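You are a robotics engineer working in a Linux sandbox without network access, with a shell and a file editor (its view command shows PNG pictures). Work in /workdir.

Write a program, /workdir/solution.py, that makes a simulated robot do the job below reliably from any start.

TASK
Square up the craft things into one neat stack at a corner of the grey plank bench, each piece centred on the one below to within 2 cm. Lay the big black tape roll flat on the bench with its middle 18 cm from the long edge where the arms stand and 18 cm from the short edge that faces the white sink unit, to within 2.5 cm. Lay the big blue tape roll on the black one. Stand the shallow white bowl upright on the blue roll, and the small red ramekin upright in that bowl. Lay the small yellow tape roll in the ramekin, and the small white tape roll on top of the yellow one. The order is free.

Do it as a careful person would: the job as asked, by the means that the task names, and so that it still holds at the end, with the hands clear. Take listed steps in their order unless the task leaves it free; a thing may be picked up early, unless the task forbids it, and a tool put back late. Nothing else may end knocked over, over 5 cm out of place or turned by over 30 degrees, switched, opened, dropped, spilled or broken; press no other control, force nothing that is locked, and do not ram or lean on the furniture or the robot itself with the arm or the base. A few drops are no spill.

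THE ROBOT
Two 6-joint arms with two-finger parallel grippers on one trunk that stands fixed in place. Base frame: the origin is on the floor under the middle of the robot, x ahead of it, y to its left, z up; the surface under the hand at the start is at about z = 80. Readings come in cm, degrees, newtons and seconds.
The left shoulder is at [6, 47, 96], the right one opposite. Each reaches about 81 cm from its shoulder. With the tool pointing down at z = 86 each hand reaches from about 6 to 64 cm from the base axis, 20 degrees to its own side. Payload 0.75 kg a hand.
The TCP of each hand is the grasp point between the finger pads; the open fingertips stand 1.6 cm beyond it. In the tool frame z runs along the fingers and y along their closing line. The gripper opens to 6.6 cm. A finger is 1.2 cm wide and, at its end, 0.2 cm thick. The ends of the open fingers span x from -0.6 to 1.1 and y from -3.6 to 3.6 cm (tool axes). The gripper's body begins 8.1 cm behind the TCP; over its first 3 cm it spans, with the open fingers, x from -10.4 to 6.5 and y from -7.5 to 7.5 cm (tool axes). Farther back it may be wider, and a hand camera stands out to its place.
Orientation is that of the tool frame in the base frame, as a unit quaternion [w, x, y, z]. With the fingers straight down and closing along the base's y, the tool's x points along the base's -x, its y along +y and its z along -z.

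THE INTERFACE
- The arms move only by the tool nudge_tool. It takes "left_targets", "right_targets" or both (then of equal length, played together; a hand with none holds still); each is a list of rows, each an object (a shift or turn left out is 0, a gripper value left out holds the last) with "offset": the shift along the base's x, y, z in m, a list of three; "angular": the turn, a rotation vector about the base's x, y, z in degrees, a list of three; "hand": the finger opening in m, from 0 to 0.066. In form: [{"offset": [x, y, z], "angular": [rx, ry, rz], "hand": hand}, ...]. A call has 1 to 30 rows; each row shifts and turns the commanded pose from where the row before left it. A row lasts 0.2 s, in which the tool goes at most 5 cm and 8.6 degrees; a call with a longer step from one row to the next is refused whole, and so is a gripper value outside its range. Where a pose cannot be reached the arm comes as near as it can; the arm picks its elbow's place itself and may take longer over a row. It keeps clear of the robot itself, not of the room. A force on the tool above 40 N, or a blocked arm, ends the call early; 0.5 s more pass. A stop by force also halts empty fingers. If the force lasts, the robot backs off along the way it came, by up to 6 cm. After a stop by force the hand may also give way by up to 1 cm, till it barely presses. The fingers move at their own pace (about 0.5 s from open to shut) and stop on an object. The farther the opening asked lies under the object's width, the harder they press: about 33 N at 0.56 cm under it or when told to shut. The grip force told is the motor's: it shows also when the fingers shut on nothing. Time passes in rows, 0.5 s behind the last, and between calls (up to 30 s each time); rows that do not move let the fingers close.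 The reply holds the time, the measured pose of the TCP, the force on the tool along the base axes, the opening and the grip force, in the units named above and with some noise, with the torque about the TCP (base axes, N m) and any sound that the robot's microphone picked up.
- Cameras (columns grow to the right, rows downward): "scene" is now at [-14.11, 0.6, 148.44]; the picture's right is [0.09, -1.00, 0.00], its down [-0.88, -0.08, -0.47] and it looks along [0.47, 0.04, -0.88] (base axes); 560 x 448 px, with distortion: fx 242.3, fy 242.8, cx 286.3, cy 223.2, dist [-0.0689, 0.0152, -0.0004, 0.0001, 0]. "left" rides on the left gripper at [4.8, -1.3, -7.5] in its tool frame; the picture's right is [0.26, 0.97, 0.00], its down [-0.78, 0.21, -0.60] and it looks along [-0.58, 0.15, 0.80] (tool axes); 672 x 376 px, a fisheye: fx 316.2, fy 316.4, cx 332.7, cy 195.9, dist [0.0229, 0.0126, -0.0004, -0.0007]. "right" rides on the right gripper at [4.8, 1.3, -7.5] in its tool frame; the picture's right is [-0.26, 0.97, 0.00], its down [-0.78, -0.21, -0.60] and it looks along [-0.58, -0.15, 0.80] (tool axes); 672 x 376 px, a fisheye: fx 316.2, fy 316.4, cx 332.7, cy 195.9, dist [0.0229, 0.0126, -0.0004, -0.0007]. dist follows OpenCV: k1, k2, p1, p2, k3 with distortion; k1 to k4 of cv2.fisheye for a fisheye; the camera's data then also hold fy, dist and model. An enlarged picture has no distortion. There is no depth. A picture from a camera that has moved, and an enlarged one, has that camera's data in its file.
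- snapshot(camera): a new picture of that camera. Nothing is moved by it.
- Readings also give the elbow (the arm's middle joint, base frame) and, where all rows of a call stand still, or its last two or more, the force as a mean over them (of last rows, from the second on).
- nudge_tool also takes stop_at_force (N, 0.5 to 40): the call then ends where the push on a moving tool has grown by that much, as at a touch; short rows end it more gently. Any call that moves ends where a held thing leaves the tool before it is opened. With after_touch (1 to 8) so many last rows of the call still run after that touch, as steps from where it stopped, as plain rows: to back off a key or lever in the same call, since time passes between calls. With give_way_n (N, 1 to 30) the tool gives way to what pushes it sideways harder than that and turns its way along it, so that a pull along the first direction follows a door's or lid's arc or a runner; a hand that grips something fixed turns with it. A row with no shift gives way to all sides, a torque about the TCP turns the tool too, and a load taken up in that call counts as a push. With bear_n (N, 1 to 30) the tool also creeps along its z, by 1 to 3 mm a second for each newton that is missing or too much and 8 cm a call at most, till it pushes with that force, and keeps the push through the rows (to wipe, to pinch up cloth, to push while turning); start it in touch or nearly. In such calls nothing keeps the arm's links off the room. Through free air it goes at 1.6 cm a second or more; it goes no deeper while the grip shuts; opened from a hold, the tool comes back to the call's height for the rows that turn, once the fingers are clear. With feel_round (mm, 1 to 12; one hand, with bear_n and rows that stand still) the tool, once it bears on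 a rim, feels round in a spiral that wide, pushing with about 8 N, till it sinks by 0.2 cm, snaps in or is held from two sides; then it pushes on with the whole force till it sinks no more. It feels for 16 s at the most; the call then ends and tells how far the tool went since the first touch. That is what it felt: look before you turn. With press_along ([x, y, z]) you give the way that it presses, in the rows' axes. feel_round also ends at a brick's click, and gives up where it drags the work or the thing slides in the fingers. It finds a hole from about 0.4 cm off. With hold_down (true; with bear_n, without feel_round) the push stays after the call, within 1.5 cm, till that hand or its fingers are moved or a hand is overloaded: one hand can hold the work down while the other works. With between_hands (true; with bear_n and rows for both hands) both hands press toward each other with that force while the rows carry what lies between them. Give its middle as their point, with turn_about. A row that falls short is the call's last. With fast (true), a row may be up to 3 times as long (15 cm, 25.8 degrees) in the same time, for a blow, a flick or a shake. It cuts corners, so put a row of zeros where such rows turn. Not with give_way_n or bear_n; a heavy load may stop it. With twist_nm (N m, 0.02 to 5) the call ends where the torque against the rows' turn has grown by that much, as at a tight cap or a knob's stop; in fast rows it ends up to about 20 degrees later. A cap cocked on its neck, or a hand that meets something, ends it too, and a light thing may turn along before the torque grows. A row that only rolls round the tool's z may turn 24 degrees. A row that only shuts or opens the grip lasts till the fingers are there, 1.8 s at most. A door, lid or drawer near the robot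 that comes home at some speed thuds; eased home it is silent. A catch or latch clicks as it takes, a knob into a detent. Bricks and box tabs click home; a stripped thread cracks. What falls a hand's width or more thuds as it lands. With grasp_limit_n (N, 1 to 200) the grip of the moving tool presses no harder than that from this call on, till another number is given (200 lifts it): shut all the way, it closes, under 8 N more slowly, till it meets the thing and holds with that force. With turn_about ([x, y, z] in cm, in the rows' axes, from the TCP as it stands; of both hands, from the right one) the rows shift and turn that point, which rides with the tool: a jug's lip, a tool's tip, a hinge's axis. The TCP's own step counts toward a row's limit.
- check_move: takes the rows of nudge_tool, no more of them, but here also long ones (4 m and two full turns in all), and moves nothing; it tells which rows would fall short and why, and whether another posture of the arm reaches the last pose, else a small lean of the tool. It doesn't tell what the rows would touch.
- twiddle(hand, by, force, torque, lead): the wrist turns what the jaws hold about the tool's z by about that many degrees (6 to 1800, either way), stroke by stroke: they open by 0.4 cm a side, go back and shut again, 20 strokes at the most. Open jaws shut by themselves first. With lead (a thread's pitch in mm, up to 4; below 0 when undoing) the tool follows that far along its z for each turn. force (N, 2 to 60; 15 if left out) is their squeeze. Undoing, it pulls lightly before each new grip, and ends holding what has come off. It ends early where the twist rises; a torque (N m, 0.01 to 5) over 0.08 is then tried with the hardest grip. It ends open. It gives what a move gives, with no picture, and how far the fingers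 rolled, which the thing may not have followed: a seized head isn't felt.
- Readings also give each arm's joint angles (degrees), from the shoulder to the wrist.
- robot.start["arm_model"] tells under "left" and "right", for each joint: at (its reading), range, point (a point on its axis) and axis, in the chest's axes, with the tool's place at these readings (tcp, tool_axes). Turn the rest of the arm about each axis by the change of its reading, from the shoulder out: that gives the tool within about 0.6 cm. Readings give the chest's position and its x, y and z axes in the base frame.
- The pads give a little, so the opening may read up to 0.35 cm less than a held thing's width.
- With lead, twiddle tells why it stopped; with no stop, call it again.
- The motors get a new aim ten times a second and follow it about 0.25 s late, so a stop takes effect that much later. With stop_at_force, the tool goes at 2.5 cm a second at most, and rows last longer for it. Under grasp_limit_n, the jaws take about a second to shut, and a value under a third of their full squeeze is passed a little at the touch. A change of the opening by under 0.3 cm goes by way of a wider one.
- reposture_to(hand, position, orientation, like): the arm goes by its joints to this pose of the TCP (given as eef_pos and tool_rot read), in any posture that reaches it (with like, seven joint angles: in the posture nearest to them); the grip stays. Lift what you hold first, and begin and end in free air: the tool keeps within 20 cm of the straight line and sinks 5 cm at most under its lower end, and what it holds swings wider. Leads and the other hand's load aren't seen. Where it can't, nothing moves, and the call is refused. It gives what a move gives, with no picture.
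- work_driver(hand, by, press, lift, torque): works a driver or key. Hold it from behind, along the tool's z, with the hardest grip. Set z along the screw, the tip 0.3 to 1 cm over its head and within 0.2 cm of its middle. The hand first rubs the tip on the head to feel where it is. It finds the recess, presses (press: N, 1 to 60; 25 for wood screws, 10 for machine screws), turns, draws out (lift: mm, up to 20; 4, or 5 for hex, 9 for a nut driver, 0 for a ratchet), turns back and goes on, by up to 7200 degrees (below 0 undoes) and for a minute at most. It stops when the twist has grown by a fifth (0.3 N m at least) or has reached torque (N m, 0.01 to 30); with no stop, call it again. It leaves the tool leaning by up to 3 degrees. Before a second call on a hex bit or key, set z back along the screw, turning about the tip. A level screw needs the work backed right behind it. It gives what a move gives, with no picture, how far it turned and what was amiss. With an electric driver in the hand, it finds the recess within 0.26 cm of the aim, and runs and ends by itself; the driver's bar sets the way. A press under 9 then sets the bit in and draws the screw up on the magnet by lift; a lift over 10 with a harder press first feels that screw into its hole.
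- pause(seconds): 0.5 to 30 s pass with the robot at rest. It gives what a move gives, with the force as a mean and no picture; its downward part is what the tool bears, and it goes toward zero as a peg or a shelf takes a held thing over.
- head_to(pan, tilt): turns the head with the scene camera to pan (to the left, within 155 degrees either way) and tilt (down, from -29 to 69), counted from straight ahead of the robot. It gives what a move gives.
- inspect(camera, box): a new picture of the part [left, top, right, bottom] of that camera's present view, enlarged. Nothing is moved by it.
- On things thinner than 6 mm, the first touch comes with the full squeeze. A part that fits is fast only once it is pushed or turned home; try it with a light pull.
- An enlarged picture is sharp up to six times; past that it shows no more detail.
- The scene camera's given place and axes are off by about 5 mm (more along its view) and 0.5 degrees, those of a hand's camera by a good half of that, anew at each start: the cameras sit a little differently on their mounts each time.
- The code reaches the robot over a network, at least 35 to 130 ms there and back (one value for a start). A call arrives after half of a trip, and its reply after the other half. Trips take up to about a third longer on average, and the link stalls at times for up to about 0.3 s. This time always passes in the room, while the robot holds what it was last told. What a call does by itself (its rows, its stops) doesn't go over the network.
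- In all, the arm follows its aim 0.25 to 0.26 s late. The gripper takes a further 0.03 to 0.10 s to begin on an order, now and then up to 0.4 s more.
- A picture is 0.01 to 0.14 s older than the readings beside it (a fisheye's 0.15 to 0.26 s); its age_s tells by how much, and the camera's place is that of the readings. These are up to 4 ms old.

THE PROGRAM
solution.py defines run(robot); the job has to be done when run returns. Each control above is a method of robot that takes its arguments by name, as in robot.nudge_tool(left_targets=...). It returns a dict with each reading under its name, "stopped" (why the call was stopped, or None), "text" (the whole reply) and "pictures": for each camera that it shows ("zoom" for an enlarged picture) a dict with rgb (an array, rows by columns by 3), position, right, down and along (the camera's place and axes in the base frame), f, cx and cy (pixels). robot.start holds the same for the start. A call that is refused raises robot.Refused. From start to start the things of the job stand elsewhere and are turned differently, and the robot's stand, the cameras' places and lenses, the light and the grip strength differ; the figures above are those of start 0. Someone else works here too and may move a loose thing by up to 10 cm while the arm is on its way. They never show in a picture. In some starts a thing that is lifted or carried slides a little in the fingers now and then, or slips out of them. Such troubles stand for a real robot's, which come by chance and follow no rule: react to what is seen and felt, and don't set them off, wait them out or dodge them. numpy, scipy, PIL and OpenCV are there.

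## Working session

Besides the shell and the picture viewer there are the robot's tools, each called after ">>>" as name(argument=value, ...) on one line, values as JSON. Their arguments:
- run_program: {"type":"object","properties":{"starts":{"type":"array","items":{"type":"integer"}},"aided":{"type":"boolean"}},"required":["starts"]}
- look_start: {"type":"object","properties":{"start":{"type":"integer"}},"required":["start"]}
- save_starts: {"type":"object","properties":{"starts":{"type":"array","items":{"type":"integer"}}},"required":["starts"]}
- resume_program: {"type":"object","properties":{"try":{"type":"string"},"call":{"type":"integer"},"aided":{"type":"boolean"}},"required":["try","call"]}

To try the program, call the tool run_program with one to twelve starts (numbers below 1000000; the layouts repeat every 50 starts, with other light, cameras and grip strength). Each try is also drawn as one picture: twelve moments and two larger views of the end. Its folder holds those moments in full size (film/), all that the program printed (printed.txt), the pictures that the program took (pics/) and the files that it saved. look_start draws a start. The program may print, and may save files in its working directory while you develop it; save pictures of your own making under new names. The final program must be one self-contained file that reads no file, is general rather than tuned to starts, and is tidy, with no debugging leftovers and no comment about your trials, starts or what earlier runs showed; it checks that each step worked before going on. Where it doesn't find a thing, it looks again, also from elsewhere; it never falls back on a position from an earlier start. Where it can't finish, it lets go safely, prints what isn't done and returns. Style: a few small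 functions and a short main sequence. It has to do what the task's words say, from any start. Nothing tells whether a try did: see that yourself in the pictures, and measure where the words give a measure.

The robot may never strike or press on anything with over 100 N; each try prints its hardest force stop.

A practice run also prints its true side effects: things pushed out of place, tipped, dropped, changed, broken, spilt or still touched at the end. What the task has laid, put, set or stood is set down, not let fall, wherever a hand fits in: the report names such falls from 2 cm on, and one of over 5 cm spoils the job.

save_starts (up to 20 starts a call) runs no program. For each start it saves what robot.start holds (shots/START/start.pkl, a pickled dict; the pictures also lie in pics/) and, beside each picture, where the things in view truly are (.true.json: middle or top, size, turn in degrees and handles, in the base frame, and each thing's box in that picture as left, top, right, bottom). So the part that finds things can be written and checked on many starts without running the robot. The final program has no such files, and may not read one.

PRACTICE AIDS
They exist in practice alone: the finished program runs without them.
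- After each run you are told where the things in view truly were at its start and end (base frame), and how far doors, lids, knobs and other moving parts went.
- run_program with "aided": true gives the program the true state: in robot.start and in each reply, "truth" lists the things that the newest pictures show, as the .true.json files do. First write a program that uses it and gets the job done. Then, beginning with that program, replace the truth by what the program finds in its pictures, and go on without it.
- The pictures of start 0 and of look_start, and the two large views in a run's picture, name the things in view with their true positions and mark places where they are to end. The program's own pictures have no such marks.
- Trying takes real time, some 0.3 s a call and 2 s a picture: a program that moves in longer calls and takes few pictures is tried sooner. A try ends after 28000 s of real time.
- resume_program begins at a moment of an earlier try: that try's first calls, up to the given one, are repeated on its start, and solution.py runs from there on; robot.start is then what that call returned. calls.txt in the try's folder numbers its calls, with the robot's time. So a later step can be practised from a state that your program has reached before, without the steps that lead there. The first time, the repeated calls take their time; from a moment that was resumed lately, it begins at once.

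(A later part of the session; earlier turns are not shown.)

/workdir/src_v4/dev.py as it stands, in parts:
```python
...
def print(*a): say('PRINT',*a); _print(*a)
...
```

```bash
cd /workdir && cut -c1-220 runs/030_start234505/calls.txt | head -250; ls runs/030_start234505/film runs/030_start234505/pics | head -120
```

```text
1 1.4 s nudge_tool
2 5.4 s nudge_tool
3 6.4 s nudge_tool
4 10.8 s nudge_tool
5 11.9 s head_to
6 11.9 s snapshot
7 12.1 s inspect
8 12.4 s inspect
9 12.8 s inspect
10 13.8 s inspect
11 14.1 s inspect
12 14.7 s inspect
13 15.2 s inspect
14 19.9 s nudge_tool
15 25.7 s nudge_tool
16 25.7 s snapshot
17 28.0 s nudge_tool
18 28.9 s nudge_tool
19 29.0 s snapshot
20 30.6 s nudge_tool
21 31.8 s nudge_tool
22 33.7 s nudge_tool
23 35.1 s nudge_tool
24 36.3 s nudge_tool
25 39.3 s nudge_tool
26 40.4 s nudge_tool
27 41.6 s nudge_tool
28 41.6 s inspect
29 43.0 s nudge_tool
30 43.0 s inspect
31 44.3 s nudge_tool
32 45.4 s nudge_tool
33 46.8 s nudge_tool
34 49.0 s nudge_tool
35 50.4 s nudge_tool
36 55.6 s nudge_tool
37 55.6 s inspect
38 55.9 s inspect
39 56.2 s inspect
40 56.5 s inspect
41 56.7 s inspect
42 57.1 s inspect
43 59.2 s nudge_tool
44 64.4 s nudge_tool
45 64.5 s snapshot
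46 66.6 s nudge_tool
47 67.5 s nudge_tool
48 67.6 s snapshot
49 69.3 s nudge_tool
50 70.4 s nudge_tool
51 75.8 s nudge_tool
52 75.9 s inspect
53 76.1 s inspect
54 76.4 s inspect
55 76.6 s inspect
56 76.8 s inspect
57 77.6 s inspect
58 78.3 s inspect
59 80.3 s nudge_tool
60 85.7 s nudge_tool
61 85.8 s snapshot
62 87.9 s nudge_tool
63 89.0 s nudge_tool
64 89.0 s snapshot
65 90.7 s nudge_tool
66 91.9 s nudge_tool
67 92.9 s nudge_tool
68 94.4 s nudge_tool
69 95.8 s nudge_tool
70 97.0 s nudge_tool
71 99.9 s nudge_tool
72 100.9 s nudge_tool
73 102.0 s nudge_tool
74 103.0 s nudge_tool
75 104.2 s nudge_tool
76 104.2 s inspect
77 105.8 s nudge_tool
78 106.8 s nudge_tool
79 106.8 s inspect
80 108.3 s nudge_tool
81 110.0 s nudge_tool
82 111.4 s nudge_tool
83 116.6 s nudge_tool
84 116.7 s inspect
85 117.0 s inspect
86 117.2 s inspect
87 117.4 s inspect
88 117.7 s inspect
89 120.4 s nudge_tool
90 124.6 s nudge_tool
91 124.7 s snapshot
92 126.3 s nudge_tool
93 127.2 s nudge_tool
94 128.2 s nudge_tool
95 128.2 s snapshot
96 130.0 s nudge_tool
97 131.4 s nudge_tool
98 138.2 s nudge_tool
99 139.3 s nudge_tool
100 141.5 s nudge_tool
101 142.5 s nudge_tool
102 143.7 s nudge_tool
103 144.6 s nudge_tool
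104 145.6 s nudge_tool
105 147.2 s nudge_tool
106 148.6 s nudge_tool
107 152.5 s nudge_tool
108 152.6 s inspect
109 153.0 s inspect
110 153.3 s inspect
111 153.5 s inspect
112 153.7 s inspect
113 155.2 s nudge_tool
114 160.8 s nudge_tool
115 160.9 s snapshot
116 163.2 s nudge_tool
117 164.1 s nudge_tool
118 165.1 s nudge_tool
119 165.2 s snapshot
120 166.6 s nudge_tool
121 167.6 s nudge_tool
122 168.6 s nudge_tool
123 170.1 s nudge_tool
124 171.1 s nudge_tool
125 172.5 s nudge_tool
126 173.6 s nudge_tool
127 177.8 s nudge_tool
128 179.0 s nudge_tool
129 179.9 s nudge_tool
130 180.0 s inspect
131 181.6 s nudge_tool
132 182.6 s nudge_tool
133 182.6 s inspect
134 184.1 s nudge_tool
135 185.4 s nudge_tool
136 186.8 s nudge_tool
137 192.4 s nudge_tool
138 192.4 s inspect
139 192.7 s inspect
140 193.0 s inspect
141 193.2 s inspect
142 195.0 s nudge_tool
143 200.8 s nudge_tool
144 200.9 s snapshot
145 203.4 s nudge_tool
146 204.5 s nudge_tool
147 204.6 s snapshot
148 206.1 s nudge_tool
149 207.1 s nudge_tool
150 208.6 s nudge_tool
151 209.6 s nudge_tool
152 210.9 s nudge_tool
153 212.1 s nudge_tool
154 214.7 s nudge_tool
155 216.3 s nudge_tool
156 218.0 s nudge_tool
157 219.5 s nudge_tool
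158 222.7 s nudge_tool
159 223.7 s nudge_tool
160 224.9 s nudge_tool
161 226.0 s nudge_tool
162 226.3 s inspect
163 227.4 s nudge_tool
164 228.6 s nudge_tool
165 229.9 s nudge_tool
166 231.1 s nudge_tool
167 232.3 s nudge_tool
168 233.2 s nudge_tool
169 234.3 s nudge_tool
170 234.4 s inspect
171 235.9 s nudge_tool
172 237.1 s nudge_tool
173 238.2 s nudge_tool
174 239.2 s nudge_tool
175 240.2 s nudge_tool
176 241.6 s nudge_tool
177 242.8 s nudge_tool
178 248.8 s nudge_tool
179 248.9 s inspect
180 249.1 s inspect
181 249.5 s inspect
182 249.7 s inspect
183 251.5 s nudge_tool
184 257.3 s nudge_tool
185 257.3 s snapshot
186 259.7 s nudge_tool
187 260.6 s nudge_tool
188 261.6 s nudge_tool
189 261.7 s snapshot
190 263.2 s nudge_tool
191 264.2 s nudge_tool
192 265.3 s nudge_tool
193 266.3 s nudge_tool
194 268.1 s nudge_tool
195 269.4 s nudge_tool
196 270.6 s nudge_tool
197 274.0 s nudge_tool
198 274.9 s nudge_tool
199 276.1 s nudge_tool
200 277.1 s nudge_tool
201 278.0 s nudge_tool
202 278.1 s inspect
203 278.3 s inspect
204 279.4 s nudge_tool
205 280.6 s nudge_tool
206 281.5 s nudge_tool
207 281.6 s inspect
208 282.9 s nudge_tool
209 283.9 s nudge_tool
210 284.9 s nudge_tool
211 286.2 s nudge_tool
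212 287.6 s nudge_tool
213 289.0 s nudge_tool
214 294.8 s nudge_tool
215 294.8 s inspect
216 295.2 s inspect
217 295.5 s inspect
218 298.5 s nudge_tool
219 302.8 s nudge_tool
220 302.9 s snapshot
221 304.6 s nudge_tool
222 305.5 s nudge_tool
223 305.6 s snapshot
224 307.4 s nudge_tool
225 308.8 s nudge_tool
226 309.8 s nudge_tool
227 315.7 s nudge_tool
228 316.9 s nudge_tool
229 320.7 s nudge_tool
230 321.9 s nudge_tool
231 322.8 s nudge_tool
232 324.0 s nudge_tool
233 325.1 s nudge_tool
234 326.3 s nudge_tool
235 327.7 s nudge_tool
236 332.5 s nudge_tool
237 332.5 s inspect
238 332.8 s inspect
239 333.1 s inspect
240 335.2 s nudge_tool
241 340.7 s nudge_tool
242 340.8 s snapshot
243 342.7 s nudge_tool
244 343.8 s nudge_tool
245 343.9 s snapshot
246 345.7 s nudge_tool
247 347.1 s nudge_tool
248 353.5 s nudge_tool
249 354.9 s nudge_tool
250 359.2 s nudge_tool
runs/030_start234505/film:
00_0s.png
01_20s.png
02_44s.png
03_64s.png
04_91s.png
05_117s.png
06_147s.png
07_184s.png
08_230s.png
09_274s.png
10_341s.png
11_414s.png

runs/030_start234505/pics:
000_left.json
000_left.png
000_right.json
000_right.png
000_scene.json
000_scene.png
008_scene.json
008_scene.png
009_zoom.json
009_zoom.png
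010_zoom.json
010_zoom.png
011_zoom.json
011_zoom.png
012_zoom.json
012_zoom.png
013_zoom.json
013_zoom.png
014_zoom.json
014_zoom.png
015_zoom.json
015_zoom.png
020_right.json
020_right.png
023_right.json
023_right.png
034_zoom.json
034_zoom.png
036_zoom.json
036_zoom.png
046_zoom.json
046_zoom.png
047_zoom.json
047_zoom.png
048_zoom.json
048_zoom.png
049_zoom.json
049_zoom.png
050_zoom.json
050_zoom.png
051_zoom.json
051_zoom.png
055_right.json
055_right.png
058_right.json
058_right.png
064_zoom.json
064_zoom.png
065_zoom.json
065_zoom.png
066_zoom.json
066_zoom.png
067_zoom.json
067_zoom.png
068_zoom.json
068_zoom.png
069_zoom.json
069_zoom.png
070_zoom.json
070_zoom.png
074_right.json
074_right.png
077_right.json
077_right.png
092_zoom.json
092_zoom.png
096_zoom.json
096_zoom.png
102_zoom.json
102_zoom.png
103_zoom.json
103_zoom.png
104_zoom.json
104_zoom.png
105_zoom.json
105_zoom.png
106_zoom.json
106_zoom.png
110_right.json
110_right.png
114_right.json
114_right.png
130_zoom.json
130_zoom.png
131_zoom.json
131_zoom.png
132_zoom.json
132_zoom.png
133_zoom.json
133_zoom.png
134_zoom.json
134_zoom.png
138_left.json
138_left.png
143_left.json
143_left.png
155_zoom.json
155_zoom.png
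158_zoom.json
158_zoom.png
164_zoom.json
164_zoom.png
165_zoom.json
165_zoom.png
166_zoom.json
```

View /workdir/runs/030_start234505/film.png

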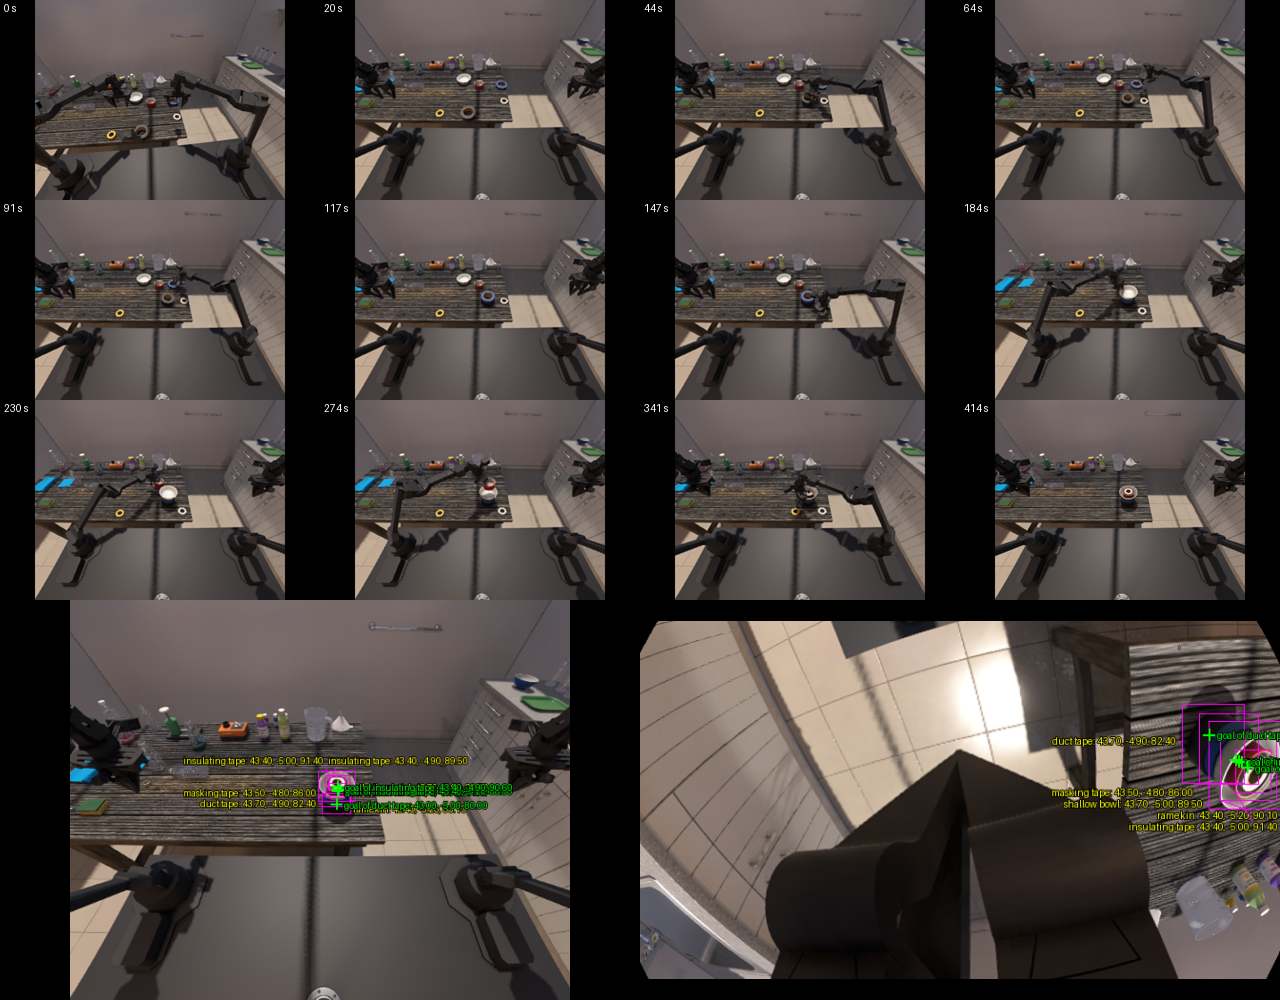

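```bash
cd /workdir && cat > solution.py <<'EOF'
def run(robot):
    print(robot.start['text'])
    print('stopped:', robot.start.get('stopped'))
    robot.inspect(camera='scene', box=[150, 90, 350, 250])
    robot.snapshot(camera='left')
    print(robot.pause(seconds=1)['text'])
EOF
cat src/dev.py | head -80
```

```text
# ---- practice logging
import pickle,traceback,time
np.set_printoptions(suppress=True,linewidth=200,precision=2)
LOG=[];TXT=[];MOT=[];STATE={'truth':None,'stage':'','t':0,'arm':None}
def say(*a): TXT.append('%4.0f '%STATE['t']+' '.join(str(x) for x in a))
class Spy:
    def __init__(s,robot):
        s.r=robot; s.start=dict(robot.start); s.Refused=robot.Refused; s.n=0; s.start['pictures']=dict(s.start.get('pictures') or {})
        for c in('left','right'):
            if c not in s.start['pictures']: s.start['pictures'][c]=robot.snapshot(camera=c)['pictures'][c]
    def __getattr__(s,k):
        f=getattr(s.r,k)
        def g(**kw):
            s.n+=1; r=f(**kw)
            if r.get('pictures'): STATE['truth']=r.get('truth'); [p.__setitem__('truth',r.get('truth')) for p in r['pictures'].values()]
            if r.get('t'): STATE['t']=r['t']
            if k=='nudge_tool':
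                side='left' if 'left_targets' in kw else 'right'; rows=kw[side+'_targets']
                import sys; fr=sys._getframe(1); who=[]
                while fr and len(who)<7: who.append(fr.f_code.co_name); fr=fr.f_back
                who=[w for w in who if w in('settle','descend','travel','rise','grip','park')][:1]
                MOT.append(dict(n=s.n,t=r['t'],side=side,rows=rows,who=who and who[0],stage=STATE['stage'],goal=STATE.get('goal'),r={a:b for a,b in r.items() if a not in('pictures','truth')}))
                say('      c%d'%s.n,who and who[0],len(rows),'cmd',sum(np.array(x.get('offset',(0,0,0))) for x in rows)*100.,'miss',(np.array(r[side+'_eef_pos'])-STATE['goal']) if who!=['grip'] else '','F',r[side+'_force'],'o',r[side+'_opening'])
            if r.get('stopped'): say('STOPPED',r['stopped']); print('STOPPED',STATE['stage'],'c%d'%s.n,str(r['stopped'])[17:70])
            if any(w in r.get('text','') for w in('sound','thud','heard')): say('SOUND',[l for l in r['text'].split('\n') if any(w in l for w in('sound','thud','heard'))])
            return r
        return g
_fit,_locate,_pick,_place,_next,_run,_survey,_follow,_park=fit,locate,pick,place,next_move,run,Bench.survey,Arm.follow,park
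def fit(*a,**k):
    STATE['fit']=r=_fit(*a,**k); return r
def locate(view,guesses,spread,tilt,share=.5,covered=False):
    r=_locate(view,guesses,spread,tilt,share,covered); f=STATE['fit']; g=list(guesses.values())[-1]; arm=STATE['arm']
    view.__dict__.setdefault('small',{**view.cam,'rgb':cv2.imencode('.jpg',np.ascontiguousarray(view.cam['rgb']),[1,96,cv2.IMWRITE_JPEG_SAMPLING_FACTOR,cv2.IMWRITE_JPEG_SAMPLING_FACTOR_444])[1]})
    LOG.append(dict(stage=STATE['stage'],cam=view.small,eye=view.eye,axes=view.axes,free=np.packbits(view.free>.5),guesses={k:tuple(v) for k,v in guesses.items()},spread=spread,tilt=tilt,share=share,covered=covered,fit=f,ok=bool(r),t=STATE['t'],
        arm=arm and dict(pos=arm.pos,rot=arm.rot,side=arm.side,load=arm.load,held=arm.load and tuple(arm.held),shift=arm.shift,opening=arm.opening)))
    say('   #%d'%(len(LOG)-1),STATE['stage'],'hand' if view.cam.get('model') else 'foot' if covered else 'zoom',list(guesses),'d',f[0]-g.top,'up',(f[1]@g.up)[:2],'q %.2f/%.2f'%f[2:],'' if r else 'FAIL')
    return r
def pick(b,m):
    STATE['stage']='pick'; STATE['arm']=m.arm; _pick(b,m); say('  picked, shift',m.arm.shift,'twist',rotvec(m.arm.twist),'opening',m.arm.opening)
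def place(b,m):
    STATE['stage']='place'; _place(b,m); say('  placed, shift',m.arm.shift,'twist',rotvec(m.arm.twist),'miss',m.arm.pos-grasp_pose(m.name,m.target,*m.grip,m.place_yaw)[0])
def park(b,arm): STATE['stage']='park'; _park(b,arm); STATE['stage']='survey'
def next_move(b):
    say('built',b.built(),'goal',b.goal,' '.join(k[:3]+str(p.top.round(1))+('' if p.up[2]==1 else '~%.0f'%angle(p.up,UP)) for k,p in b.poses.items()))
    t=time.time(); m=_next(b)
    say('MOVE',m.name,m.arm.side,'cost %.1f'%m.cost,[int(x) for x in m.grip],'yaw %.0f %.0f'%(m.pick_yaw,m.place_yaw),'to',m.target.top,'%.1fs'%(time.time()-t)); STATE.setdefault('moves',[]).append(m.name[:3]+m.arm.side[0].upper()+str(m.grip[1])+('*' if apart(m.target.top,b.goal)>5 else ''))
    return m
def follow(s,waypoints,*a,**k):
    waypoints=list(waypoints); STATE['goal']=waypoints[-1][0]-s.shift; return _follow(s,waypoints,*a,**k)
Arm.follow=follow
def survey(s): STATE['stage']='survey'; STATE['bench']=s; _survey(s)
Bench.survey=survey
_print=print
def print(*a): say('PRINT',*a); _print(*a)
def run(robot):
    spy=Spy(robot)
    try: _run(spy)
    except Exception: print(traceback.format_exc()[-500:])
    print(' '.join(STATE.get('moves',[])))
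    b=STATE.get('bench'); b and say('END goal',b.goal,' '.join(k[:3]+str(p.top.round(1))+('' if p.up[2]==1 else '~%.0f'%angle(p.up,UP)) for k,p in b.poses.items()))
    open('log.txt','w').write('\n'.join(TXT)+'\n'); pickle.dump(LOG,open('log.pkl','wb')); pickle.dump(MOT,open('mot.pkl','wb'))
```

>>> resume_program(try="030_start234505", call=154)

```text
start 234505: the program ran to its end; ended at 216 s after 3 calls; force stops 1, the hardest at 40 N; side effects: ramekin is still touched; picture: runs/031_start234505/film.png
truly, at the start (base frame, cm): duct tape middle [30.0, 10.1, 82.4], turned 61.0 degrees; bench top top [67.5, 57.0, 80.0], turned -90.0 degrees; masking tape middle [62.6, -18.6, 81.2], turned -88.0 degrees; shallow bowl middle [69.8, 17.7, 82.2], turned 3.0 degrees; ramekin middle [61.8, 2.8, 82.3], turned -1.0 degrees; dish top [69.8, 17.7, 80.5], turned 3.0 degrees; insulating tape middle [30.7, 32.2, 80.9], turned -52.0 degrees; ramekin top [61.8, 2.8, 80.8], turned -1.0 degrees; insulating tape middle [42.8, -18.5, 80.9], turned -176.0 degrees
truly, at the end (base frame, cm): duct tape middle [43.7, -4.9, 82.4], turned 75.0 degrees; masking tape middle [43.5, -4.8, 86.0], turned -37.0 degrees; shallow bowl middle [43.7, -5.0, 89.5], turned -61.0 degrees; ramekin middle [53.9, -1.2, 98.5], turned -19.0 degrees; dish top [43.7, -5.0, 87.8], turned -61.0 degrees; insulating tape middle [30.7, 32.2, 80.9], turned -52.0 degrees; ramekin top [53.9, -1.3, 97.0], turned -19.0 degrees; insulating tape middle [32.7, -15.7, 80.9], turned -163.0 degrees; measuring jug middle [92.0, 3.0, 87.2], turned -120.0 degrees; lid middle [92.0, 22.0, 95.8], turned -82.0 degrees; washing-up liquid bottle middle [92.0, 22.0, 88.1], turned -82.0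 degrees
truly, parts that move: air pump dial turns from 0 (shut) to 90 (open) degrees: 0 at the start, 0 to 0 on the way, 0 at the end
t: 214.7
left_eef_pos: [56.66, 2.17, 99.98]
left_tool_rot: [0.306, 0.297, 0.896, -0.124]
left_force: [-26.1, 24.6, -10.7]
left_moment: [-0.28, -0.34, -0.07]
left_opening: 0.5
left_finger_force: 32.8
left_joint angles: [41.7, 44.5, 0.0, 41.0, -0.9, 55.9, 5.3]
left_elbow: [25.06, 30.49, 113.19]
right_eef_pos: [21.53, -46.36, 112.81]
right_tool_rot: [0.018, 0.003, 1.0, 0.0]
right_force: [1.1, -0.3, 1.3]
right_moment: [0.08, -0.06, 0.03]
right_opening: 0.0
right_finger_force: 25.9
right_joint angles: [2.5, -37.8, 0.0, 109.5, -0.1, 106.2, 2.7]
right_elbow: [-7.71, -47.64, 123.3]
left joints allow a turn about the tool's z of: [180.0, -170.0]
chest position: [0.01, 0.0, 95.99]
chest axes: [[1.0, 0.0, -0.0001], [0.0, 1.0, 0.0], [0.0001, 0.0, 1.0]]
head pan, tilt: [-0.1, 50.1]
stops so far: 1, the hardest at 40 N
stopped in row 10 (left hand): the force on the tool passed its limit at 40 N (the readings are from after the stop); the commanded pose is now the measured one
stopped: stopped in row 10 (left hand): the force on the tool passed its limit at 40 N (the readings are from after the stop); the commanded pose is now the measured one
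t: 216.4
left_eef_pos: [56.72, 2.21, 99.94]
left_tool_rot: [0.306, 0.297, 0.896, -0.124]
left_force: [-25.2, 22.2, -9.5]
left_mean force: [-26.01, 23.25, -10.14]
left_moment: [-0.24, -0.29, -0.03]
left_opening: 0.5
left_finger_force: 33.5
left_joint angles: [41.7, 44.6, 0.0, 40.8, -1.0, 56.0, 5.3]
left_elbow: [25.06, 30.49, 113.19]
right_eef_pos: [21.53, -46.36, 112.81]
right_tool_rot: [0.018, 0.003, 1.0, 0.0]
right_force: [0.4, -0.5, 0.7]
right_mean force: [0.92, -0.63, 0.74]
right_moment: [0.07, -0.04, 0.03]
right_opening: 0.0
right_finger_force: 25.9
right_joint angles: [2.5, -37.8, 0.0, 109.5, -0.1, 106.2, 2.7]
right_elbow: [-7.71, -47.64, 123.3]
chest position: [0.01, 0.0, 95.99]
chest axes: [[1.0, 0.0, 0.0], [0.0, 1.0, 0.0], [0.0, 0.0, 1.0]]
head pan, tilt: [-0.1, 50.1]
stops so far: 1, the hardest at 40 N
```

```bash
cd /workdir && cp final_v1.py solution.py && ls runs/031_start234505/pics | tail -8
```

```text
184_zoom.json
184_zoom.png
185_left.json
185_left.png
```

```bash
cd /workdir && ls runs/031_start234505/pics; python3 -c "
from PIL import Image
import glob
a=Image.open('runs/031_start234505/pics/184_zoom.png').convert('RGB');b=Image.open('runs/031_start234505/pics/185_left.png').convert('RGB')
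print(a.size,b.size)
c=Image.new('RGB',(a.width+b.width,max(a.height,b.height)));c.paste(a,(0,0));c.paste(b,(a.width,0));c.save('stop234505.png')"
```

```text
184_zoom.json
184_zoom.png
185_left.json
185_left.png
(560, 445) (672, 376)
```

View /workdir/stop234505.png

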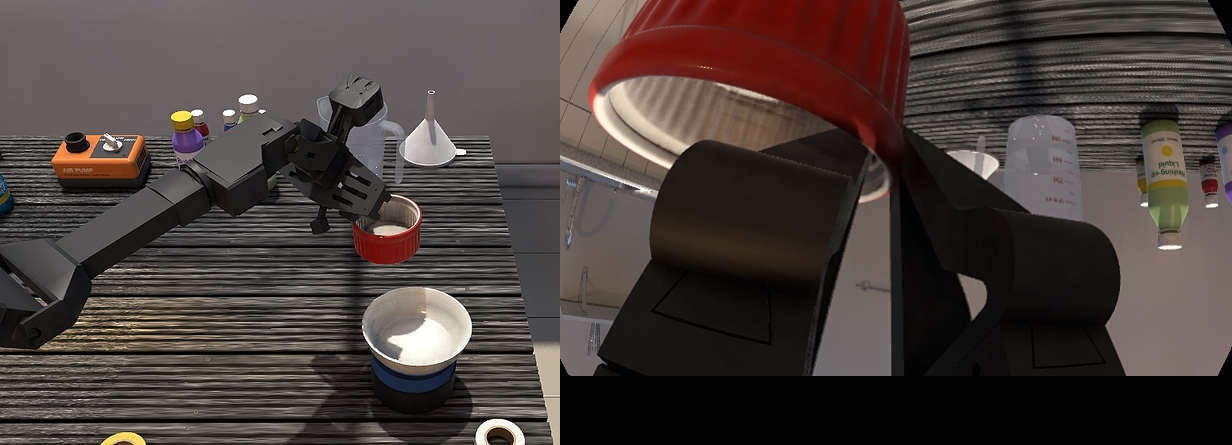

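```bash
cd /workdir && cmp solution.py final_v1.py && echo same && ls runs | sed 's/.*_start//' | sort -n | uniq | tr '\n' ' '
```

```text
same
0 2 3 5 6 7 8 9 10 11 12 13 14 15 16 17 18 19 24 25 33 40 47 48 55 57 83 90 100 101 102 103 104 105 106 107 108 109 110 111 201 203 204 220 221 222 223 226 227 228 229 230 231 232 234 235 236 237 238 239 241 242 243 244 245 246 249 300 302 305 306 307 308 309 310 311 312 313 314 315 316 317 318 319 324 325 333 340 344 347 348 351 353 354 370 371 372 373 376 377 378 379 380 1031 2032 3034 4035 5036 6037 7038 8039 9041 10042 11043 12049 112344 123401 223446 234505 334548 345611 456713 567819 678924 789029 890133 901240 
```

>>> run_program(starts=[410000,420102,430203,440304,450406,460507,470608,480709,490810,500912,511014,521115])

```text
start 410000: the program ran to its end; ended at 304 s after 209 calls; force stops 0; side effects: none; picture: runs/032_start410000/film.png
truly, at the start (base frame, cm): duct tape middle [33.2, 4.2, 82.4], turned 131.0 degrees; bench top top [62.5, 52.0, 80.0], turned -90.0 degrees; masking tape middle [54.5, -22.4, 81.2], turned -2.0 degrees; shallow bowl middle [53.2, 24.1, 82.2], turned -1.0 degrees; ramekin middle [58.7, -5.5, 82.3], turned -38.0 degrees; dish top [53.2, 24.1, 80.5], turned -1.0 degrees; insulating tape middle [32.9, 25.5, 80.9], turned 161.0 degrees; ramekin top [58.7, -5.5, 80.8], turned -38.0 degrees; insulating tape middle [33.1, -24.1, 80.9], turned -68.0 degrees
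truly, at the end (base frame, cm): duct tape middle [38.4, -9.8, 82.4], turned 132.0 degrees; bench top top [62.5, 52.0, 80.0], turned -90.0 degrees; masking tape middle [38.3, -9.8, 86.0], turned 23.0 degrees; shallow bowl middle [38.5, -10.0, 89.5], turned 23.0 degrees; ramekin middle [38.0, -10.0, 90.1], turned 10.0 degrees; dish top [38.5, -10.0, 87.8], turned 23.0 degrees; insulating tape middle [38.0, -9.6, 89.5], turned 89.0 degrees; ramekin top [38.0, -10.0, 88.6], turned 10.0 degrees; insulating tape middle [37.9, -9.8, 91.4], turned -44.0 degrees
truly, parts that move: air pump dial turns from 0 (shut) to 90 (open) degrees: 0 at the start, 0 to 0 on the way, 0 at the end
The stack is done.

start 420102: the program ran to its end; ended at 325 s after 241 calls; force stops 0; side effects: none; picture: runs/032_start420102/film.png
truly, at the start (base frame, cm): duct tape middle [25.9, -14.3, 82.4], turned 179.0 degrees; bench top top [62.5, 37.0, 80.0], turned -90.0 degrees; masking tape middle [65.3, -34.9, 81.2], turned 103.0 degrees; shallow bowl middle [57.4, 5.2, 82.2], turned -71.0 degrees; ramekin middle [70.3, -21.1, 82.3], turned 2.0 degrees; dish top [57.4, 5.2, 80.5], turned -71.0 degrees; insulating tape middle [34.8, 3.7, 80.9], turned 172.0 degrees; ramekin top [70.3, -21.1, 80.8], turned 2.0 degrees; insulating tape middle [35.9, -36.2, 80.9], turned 155.0 degrees
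truly, at the end (base frame, cm): duct tape middle [38.3, -24.8, 82.4], turned 156.0 degrees; bench top top [62.5, 37.0, 80.0], turned -90.0 degrees; masking tape middle [38.5, -24.5, 86.0], turned 157.0 degrees; shallow bowl middle [38.5, -24.4, 89.5], turned -68.0 degrees; ramekin middle [38.1, -24.2, 90.1], turned 52.0 degrees; dish top [38.5, -24.4, 87.8], turned -68.0 degrees; insulating tape middle [37.9, -24.1, 89.5], turned 148.0 degrees; ramekin top [38.1, -24.2, 88.6], turned 52.0 degrees; insulating tape middle [38.3, -24.0, 91.4], turned 159.0 degrees
truly, parts that move: air pump dial turns from 0 (shut) to 90 (open) degrees: 0 at the start, 0 to 0 on the way, 0 at the end
Trying again: the bowl is not where it was.
The stack is done.

start 430203: the program ran to its end; ended at 332 s after 229 calls; force stops 0; side effects: none; picture: runs/032_start430203/film.png
truly, at the start (base frame, cm): duct tape middle [32.4, -2.3, 82.4], turned -9.0 degrees; bench top top [62.5, 47.0, 80.0], turned -90.0 degrees; masking tape middle [58.3, -23.3, 81.2], turned 161.0 degrees; shallow bowl middle [57.3, 9.1, 82.2], turned -16.0 degrees; ramekin middle [63.5, -7.9, 82.3], turned -76.0 degrees; dish top [57.3, 9.1, 80.5], turned -16.0 degrees; insulating tape middle [42.9, 15.6, 80.9], turned 112.0 degrees; ramekin top [63.5, -7.9, 80.8], turned -76.0 degrees; insulating tape middle [28.3, -29.9, 80.9], turned -177.0 degrees
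truly, at the end (base frame, cm): duct tape middle [38.6, -15.0, 82.4], turned 5.0 degrees; bench top top [62.5, 47.0, 80.0], turned -90.0 degrees; masking tape middle [38.4, -15.0, 86.0], turned 178.0 degrees; shallow bowl middle [38.8, -15.2, 89.5], turned -16.0 degrees; ramekin middle [38.9, -14.9, 90.1], turned -29.0 degrees; dish top [38.8, -15.2, 87.8], turned -16.0 degrees; insulating tape middle [38.8, -14.7, 89.5], turned 50.0 degrees; ramekin top [38.9, -14.9, 88.6], turned -29.0 degrees; insulating tape middle [39.2, -14.6, 91.4], turned -140.0 degrees
truly, parts that move: air pump dial turns from 0 (shut) to 90 (open) degrees: 0 at the start, 0 to 0 on the way, 0 at the end
Trying again: the black roll is not where it was.
The stack is done.

start 440304: the program ran to its end; ended at 275 s after 183 calls; force stops 0; side effects: none; picture: runs/032_start440304/film.png
truly, at the start (base frame, cm): duct tape middle [36.0, 14.0, 82.4], turned -90.0 degrees; bench top top [62.5, 62.0, 80.0], turned -90.0 degrees; masking tape middle [55.2, -10.3, 81.2], turned 88.0 degrees; shallow bowl middle [64.1, 24.3, 82.2], turned 53.0 degrees; ramekin middle [57.5, 4.6, 82.3], turned -112.0 degrees; dish top [64.1, 24.3, 80.5], turned 53.0 degrees; insulating tape middle [31.5, 30.4, 80.9], turned 9.0 degrees; ramekin top [57.5, 4.6, 80.8], turned -112.0 degrees; insulating tape middle [38.4, -14.4, 80.9], turned 161.0 degrees
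truly, at the end (base frame, cm): duct tape middle [38.4, 0.0, 82.4], turned -100.0 degrees; bench top top [62.5, 62.0, 80.0], turned -90.0 degrees; masking tape middle [38.4, 0.0, 86.0], turned 125.0 degrees; shallow bowl middle [38.9, -0.3, 89.5], turned 2.0 degrees; ramekin middle [38.4, -0.1, 90.1], turned -158.0 degrees; dish top [38.9, -0.3, 87.8], turned 2.0 degrees; insulating tape middle [38.4, 0.1, 89.5], turned -12.0 degrees; ramekin top [38.4, -0.1, 88.6], turned -158.0 degrees; insulating tape middle [38.4, -0.1, 91.4], turned 173.0 degrees
truly, parts that move: air pump dial turns from 0 (shut) to 90 (open) degrees: 0 at the start, 0 to 0 on the way, 0 at the end
The stack is done.

start 450406: the program ran to its end; ended at 271 s after 201 calls; force stops 0; side effects: none; picture: runs/032_start450406/film.png
truly, at the start (base frame, cm): duct tape middle [29.1, -20.8, 82.4], turned -162.0 degrees; bench top top [62.5, 37.0, 80.0], turned -90.0 degrees; masking tape middle [61.3, -36.8, 81.2], turned 171.0 degrees; shallow bowl middle [49.4, 5.9, 82.2], turned -175.0 degrees; ramekin middle [69.5, -18.2, 82.3], turned -141.0 degrees; dish top [49.4, 5.9, 80.5], turned -175.0 degrees; insulating tape middle [28.5, 0.5, 80.9], turned -78.0 degrees; insulating tape middle [30.1, -39.2, 80.9], turned 23.0 degrees
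truly, at the end (base frame, cm): duct tape middle [38.6, -24.8, 82.4], turned -167.0 degrees; bench top top [62.5, 37.0, 80.0], turned -90.0 degrees; masking tape middle [38.4, -24.7, 86.0], turned -154.0 degrees; shallow bowl middle [38.5, -24.7, 89.5], turned -131.0 degrees; ramekin middle [38.3, -24.7, 90.1], turned -98.0 degrees; dish top [38.5, -24.7, 87.8], turned -131.0 degrees; insulating tape middle [38.4, -24.5, 89.5], turned -108.0 degrees; ramekin top [38.3, -24.7, 88.6], turned -98.0 degrees; insulating tape middle [38.5, -24.5, 91.4], turned 54.0 degrees
Trying again: the black roll is not where it was.
The stack is done.

start 460507: the program ran to its end; ended at 255 s after 185 calls; force stops 0; side effects: none; picture: runs/032_start460507/film.png
truly, at the start (base frame, cm): duct tape middle [34.8, 15.1, 82.4], turned -157.0 degrees; bench top top [62.5, 62.0, 80.0], turned -90.0 degrees; masking tape middle [53.2, -11.3, 81.2], turned -86.0 degrees; shallow bowl middle [54.9, 31.2, 82.2], turned 83.0 degrees; ramekin middle [53.8, 2.5, 82.3], turned -163.0 degrees; dish top [54.9, 31.2, 80.5], turned 83.0 degrees; insulating tape middle [40.5, 28.3, 80.9], turned 71.0 degrees; ramekin top [53.8, 2.5, 80.8], turned -163.0 degrees; insulating tape middle [30.2, -14.7, 80.9], turned 39.0 degrees
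truly, at the end (base frame, cm): duct tape middle [38.8, -0.2, 82.4], turned -164.0 degrees; bench top top [62.5, 62.0, 80.0], turned -90.0 degrees; masking tape middle [38.9, 0.3, 86.0], turned -50.0 degrees; shallow bowl middle [38.8, 0.6, 89.5], turned 79.0 degrees; ramekin middle [38.3, 0.3, 90.1], turned -177.0 degrees; dish top [38.8, 0.6, 87.8], turned 79.0 degrees; insulating tape middle [38.3, 0.2, 89.5], turned 46.0 degrees; ramekin top [38.3, 0.3, 88.6], turned -177.0 degrees; insulating tape middle [38.1, 0.3, 91.4], turned 56.0 degrees
truly, parts that move: air pump dial turns from 0 (shut) to 90 (open) degrees: 0 at the start, 0 to 0 on the way, 0 at the end
The stack is done.

start 470608: the program ran to its end; ended at 241 s after 173 calls; force stops 0; side effects: none; picture: runs/032_start470608/film.png
truly, at the start (base frame, cm): duct tape middle [42.5, 15.1, 82.4], turned -100.0 degrees; bench top top [62.5, 62.0, 80.0], turned -90.0 degrees; masking tape middle [54.5, -11.9, 81.2], turned -108.0 degrees; shallow bowl middle [48.2, 35.1, 82.2], turned 93.0 degrees; ramekin middle [58.2, 15.4, 82.3], turned 144.0 degrees; dish top [48.2, 35.1, 80.5], turned 93.0 degrees; insulating tape middle [25.5, 28.9, 80.9], turned 164.0 degrees; ramekin top [58.2, 15.4, 80.8], turned 144.0 degrees; insulating tape middle [33.3, -13.4, 80.9], turned 85.0 degrees
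truly, at the end (base frame, cm): duct tape middle [38.5, -0.2, 82.4], turned -85.0 degrees; bench top top [62.5, 62.0, 80.0], turned -90.0 degrees; masking tape middle [38.4, -0.2, 86.0], turned -85.0 degrees; shallow bowl middle [38.7, -0.2, 89.5], turned 80.0 degrees; ramekin middle [38.4, 0.0, 90.1], turned 120.0 degrees; dish top [38.7, -0.2, 87.8], turned 80.0 degrees; insulating tape middle [38.1, 0.0, 89.5], turned 153.0 degrees; ramekin top [38.4, 0.0, 88.6], turned 120.0 degrees; insulating tape middle [38.4, 0.1, 91.4], turned 119.0 degrees
truly, parts that move: air pump dial turns from 0 (shut) to 90 (open) degrees: 0 at the start, 0 to 0 on the way, 0 at the end
The stack is done.

start 480709: the program ran to its end; ended at 313 s after 229 calls; force stops 0; side effects: none; picture: runs/032_start480709/film.png
truly, at the start (base frame, cm): duct tape middle [36.0, 4.0, 82.4], turned -90.0 degrees; bench top top [62.5, 52.0, 80.0], turned -90.0 degrees; masking tape middle [64.5, -18.4, 81.2], turned 128.0 degrees; shallow bowl middle [57.8, 18.8, 82.2], turned 97.0 degrees; ramekin middle [53.6, -0.1, 82.3], turned 61.0 degrees; dish top [57.8, 18.8, 80.5], turned 97.0 degrees; insulating tape middle [35.4, 30.5, 80.9], turned 116.0 degrees; ramekin top [53.6, -0.1, 80.8], turned 61.0 degrees; insulating tape middle [26.8, -22.7, 80.9], turned -23.0 degrees
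truly, at the end (base frame, cm): duct tape middle [38.7, -9.9, 82.4], turned -89.0 degrees; bench top top [62.5, 52.0, 80.0], turned -90.0 degrees; masking tape middle [38.6, -9.9, 86.0], turned -180.0 degrees; shallow bowl middle [39.2, -10.1, 89.5], turned 107.0 degrees; ramekin middle [38.8, -10.1, 90.1], turned 107.0 degrees; dish top [39.2, -10.1, 87.8], turned 107.0 degrees; insulating tape middle [38.9, -9.8, 89.5], turned 37.0 degrees; ramekin top [38.8, -10.1, 88.6], turned 107.0 degrees; insulating tape middle [38.8, -9.8, 91.4], turned -73.0 degrees
truly, parts that move: air pump dial turns from 0 (shut) to 90 (open) degrees: 0 at the start, 0 to 0 on the way, 0 at the end
Trying again: the ramekin is not where it was.
The stack is done.

start 490810: the program ran to its end; ended at 296 s after 215 calls; force stops 0; side effects: none; picture: runs/032_start490810/film.png
truly, at the start (base frame, cm): duct tape middle [30.0, 13.7, 82.4], turned 70.0 degrees; bench top top [62.5, 57.0, 80.0], turned -90.0 degrees; masking tape middle [53.1, -12.8, 81.2], turned 80.0 degrees; shallow bowl middle [65.4, 18.5, 82.2], turned 98.0 degrees; ramekin middle [59.1, 1.4, 82.3], turned 169.0 degrees; dish top [65.4, 18.5, 80.5], turned 98.0 degrees; insulating tape middle [45.6, 29.6, 80.9], turned -67.0 degrees; ramekin top [59.1, 1.4, 80.8], turned 169.0 degrees; insulating tape middle [38.5, -19.2, 80.9], turned 83.0 degrees
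truly, at the end (base frame, cm): duct tape middle [38.1, -4.9, 82.4], turned 82.0 degrees; bench top top [62.5, 57.0, 80.0], turned -90.0 degrees; masking tape middle [38.3, -4.6, 86.0], turned 129.0 degrees; shallow bowl middle [38.8, -4.8, 89.5], turned 52.0 degrees; ramekin middle [38.5, -4.7, 90.1], turned 119.0 degrees; dish top [38.8, -4.8, 87.8], turned 52.0 degrees; insulating tape middle [38.6, -4.2, 89.5], turned 164.0 degrees; ramekin top [38.5, -4.7, 88.6], turned 119.0 degrees; insulating tape middle [38.6, -4.5, 91.4], turned 96.0 degrees
truly, parts that move: air pump dial turns from 0 (shut) to 90 (open) degrees: 0 at the start, 0 to 0 on the way, 0 at the end
The stack is done.

start 500912: the program ran to its end; ended at 303 s after 211 calls; force stops 0; side effects: none; picture: runs/032_start500912/film.png
truly, at the start (base frame, cm): duct tape middle [28.7, -7.1, 82.4], turned 164.0 degrees; bench top top [62.5, 52.0, 80.0], turned -90.0 degrees; masking tape middle [55.3, -21.6, 81.2], turned 77.0 degrees; shallow bowl middle [54.8, 14.4, 82.2], turned 99.0 degrees; ramekin middle [58.6, -6.2, 82.3], turned 53.0 degrees; dish top [54.8, 14.4, 80.5], turned 99.0 degrees; insulating tape middle [31.1, 21.9, 80.9], turned -161.0 degrees; ramekin top [58.6, -6.2, 80.8], turned 53.0 degrees; insulating tape middle [39.9, -24.8, 80.9], turned -141.0 degrees
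truly, at the end (base frame, cm): duct tape middle [38.6, -9.9, 82.4], turned 152.0 degrees; bench top top [62.5, 52.0, 80.0], turned -90.0 degrees; masking tape middle [38.6, -9.9, 86.0], turned 95.0 degrees; shallow bowl middle [38.7, -10.2, 89.5], turned 120.0 degrees; ramekin middle [38.8, -9.7, 90.1], turned 95.0 degrees; dish top [38.7, -10.2, 87.8], turned 120.0 degrees; insulating tape middle [39.0, -9.6, 89.5], turned 133.0 degrees; ramekin top [38.8, -9.7, 88.6], turned 95.0 degrees; insulating tape middle [38.7, -9.8, 91.4], turned -138.0 degrees
truly, parts that move: air pump dial turns from 0 (shut) to 90 (open) degrees: 0 at the start, 0 to 0 on the way, 0 at the end
The stack is done.

start 511014: the program ran to its end; ended at 385 s after 263 calls; force stops 0; side effects: none; picture: runs/032_start511014/film.png
truly, at the start (base frame, cm): duct tape middle [36.0, 9.0, 82.4], turned -90.0 degrees; bench top top [62.5, 57.0, 80.0], turned -90.0 degrees; masking tape middle [62.7, -15.9, 81.2], turned -76.0 degrees; shallow bowl middle [60.4, 20.6, 82.2], turned -23.0 degrees; ramekin middle [53.2, -0.5, 82.3], turned 124.0 degrees; dish top [60.4, 20.6, 80.5], turned -23.0 degrees; insulating tape middle [31.1, 24.1, 80.9], turned -80.0 degrees; ramekin top [53.2, -0.5, 80.8], turned 124.0 degrees; insulating tape middle [37.0, -16.3, 80.9], turned -99.0 degrees
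truly, at the end (base frame, cm): duct tape middle [38.4, -4.7, 82.4], turned -88.0 degrees; bench top top [62.5, 57.0, 80.0], turned -90.0 degrees; masking tape middle [38.0, -4.7, 86.0], turned 29.0 degrees; shallow bowl middle [38.1, -4.8, 89.5], turned -45.0 degrees; ramekin middle [37.9, -4.8, 90.1], turned 78.0 degrees; dish top [38.1, -4.8, 87.8], turned -45.0 degrees; insulating tape middle [38.1, -4.6, 89.5], turned 169.0 degrees; ramekin top [37.9, -4.8, 88.6], turned 78.0 degrees; insulating tape middle [38.0, -4.8, 91.4], turned -34.0 degrees
truly, parts that move: air pump dial turns from 0 (shut) to 90 (open) degrees: 0 at the start, 0 to 0 on the way, 0 at the end
Trying again: the blue roll is not where it was.
Trying again: the ramekin slipped out of the fingers.
The stack is done.

start 521115: the program ran to its end; ended at 330 s after 220 calls; force stops 0; side effects: none; picture: runs/032_start521115/film.png
truly, at the start (base frame, cm): duct tape middle [39.9, 8.1, 82.4], turned -171.0 degrees; bench top top [62.5, 57.0, 80.0], turned -90.0 degrees; masking tape middle [56.9, -17.6, 81.2], turned 170.0 degrees; shallow bowl middle [55.2, 27.1, 82.2], turned -77.0 degrees; ramekin middle [57.2, 1.3, 82.3], turned 175.0 degrees; dish top [55.2, 27.1, 80.5], turned -77.0 degrees; insulating tape middle [33.6, 29.6, 80.9], turned 123.0 degrees; ramekin top [57.2, 1.3, 80.8], turned 175.0 degrees; insulating tape middle [38.0, -16.9, 80.9], turned 74.0 degrees
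truly, at the end (base frame, cm): duct tape middle [38.3, -4.9, 82.4], turned -151.0 degrees; bench top top [62.5, 57.0, 80.0], turned -90.0 degrees; masking tape middle [38.1, -5.0, 86.0], turned -138.0 degrees; shallow bowl middle [38.1, -4.9, 89.5], turned -69.0 degrees; ramekin middle [38.1, -5.1, 90.1], turned 123.0 degrees; dish top [38.1, -4.9, 87.8], turned -69.0 degrees; insulating tape middle [38.1, -5.2, 89.5], turned 16.0 degrees; ramekin top [38.1, -5.1, 88.6], turned 123.0 degrees; insulating tape middle [38.2, -5.0, 91.4], turned 127.0 degrees
truly, parts that move: air pump dial turns from 0 (shut) to 90 (open) degrees: 0 at the start, 0 to 0 on the way, 0 at the end
The stack is done.
```

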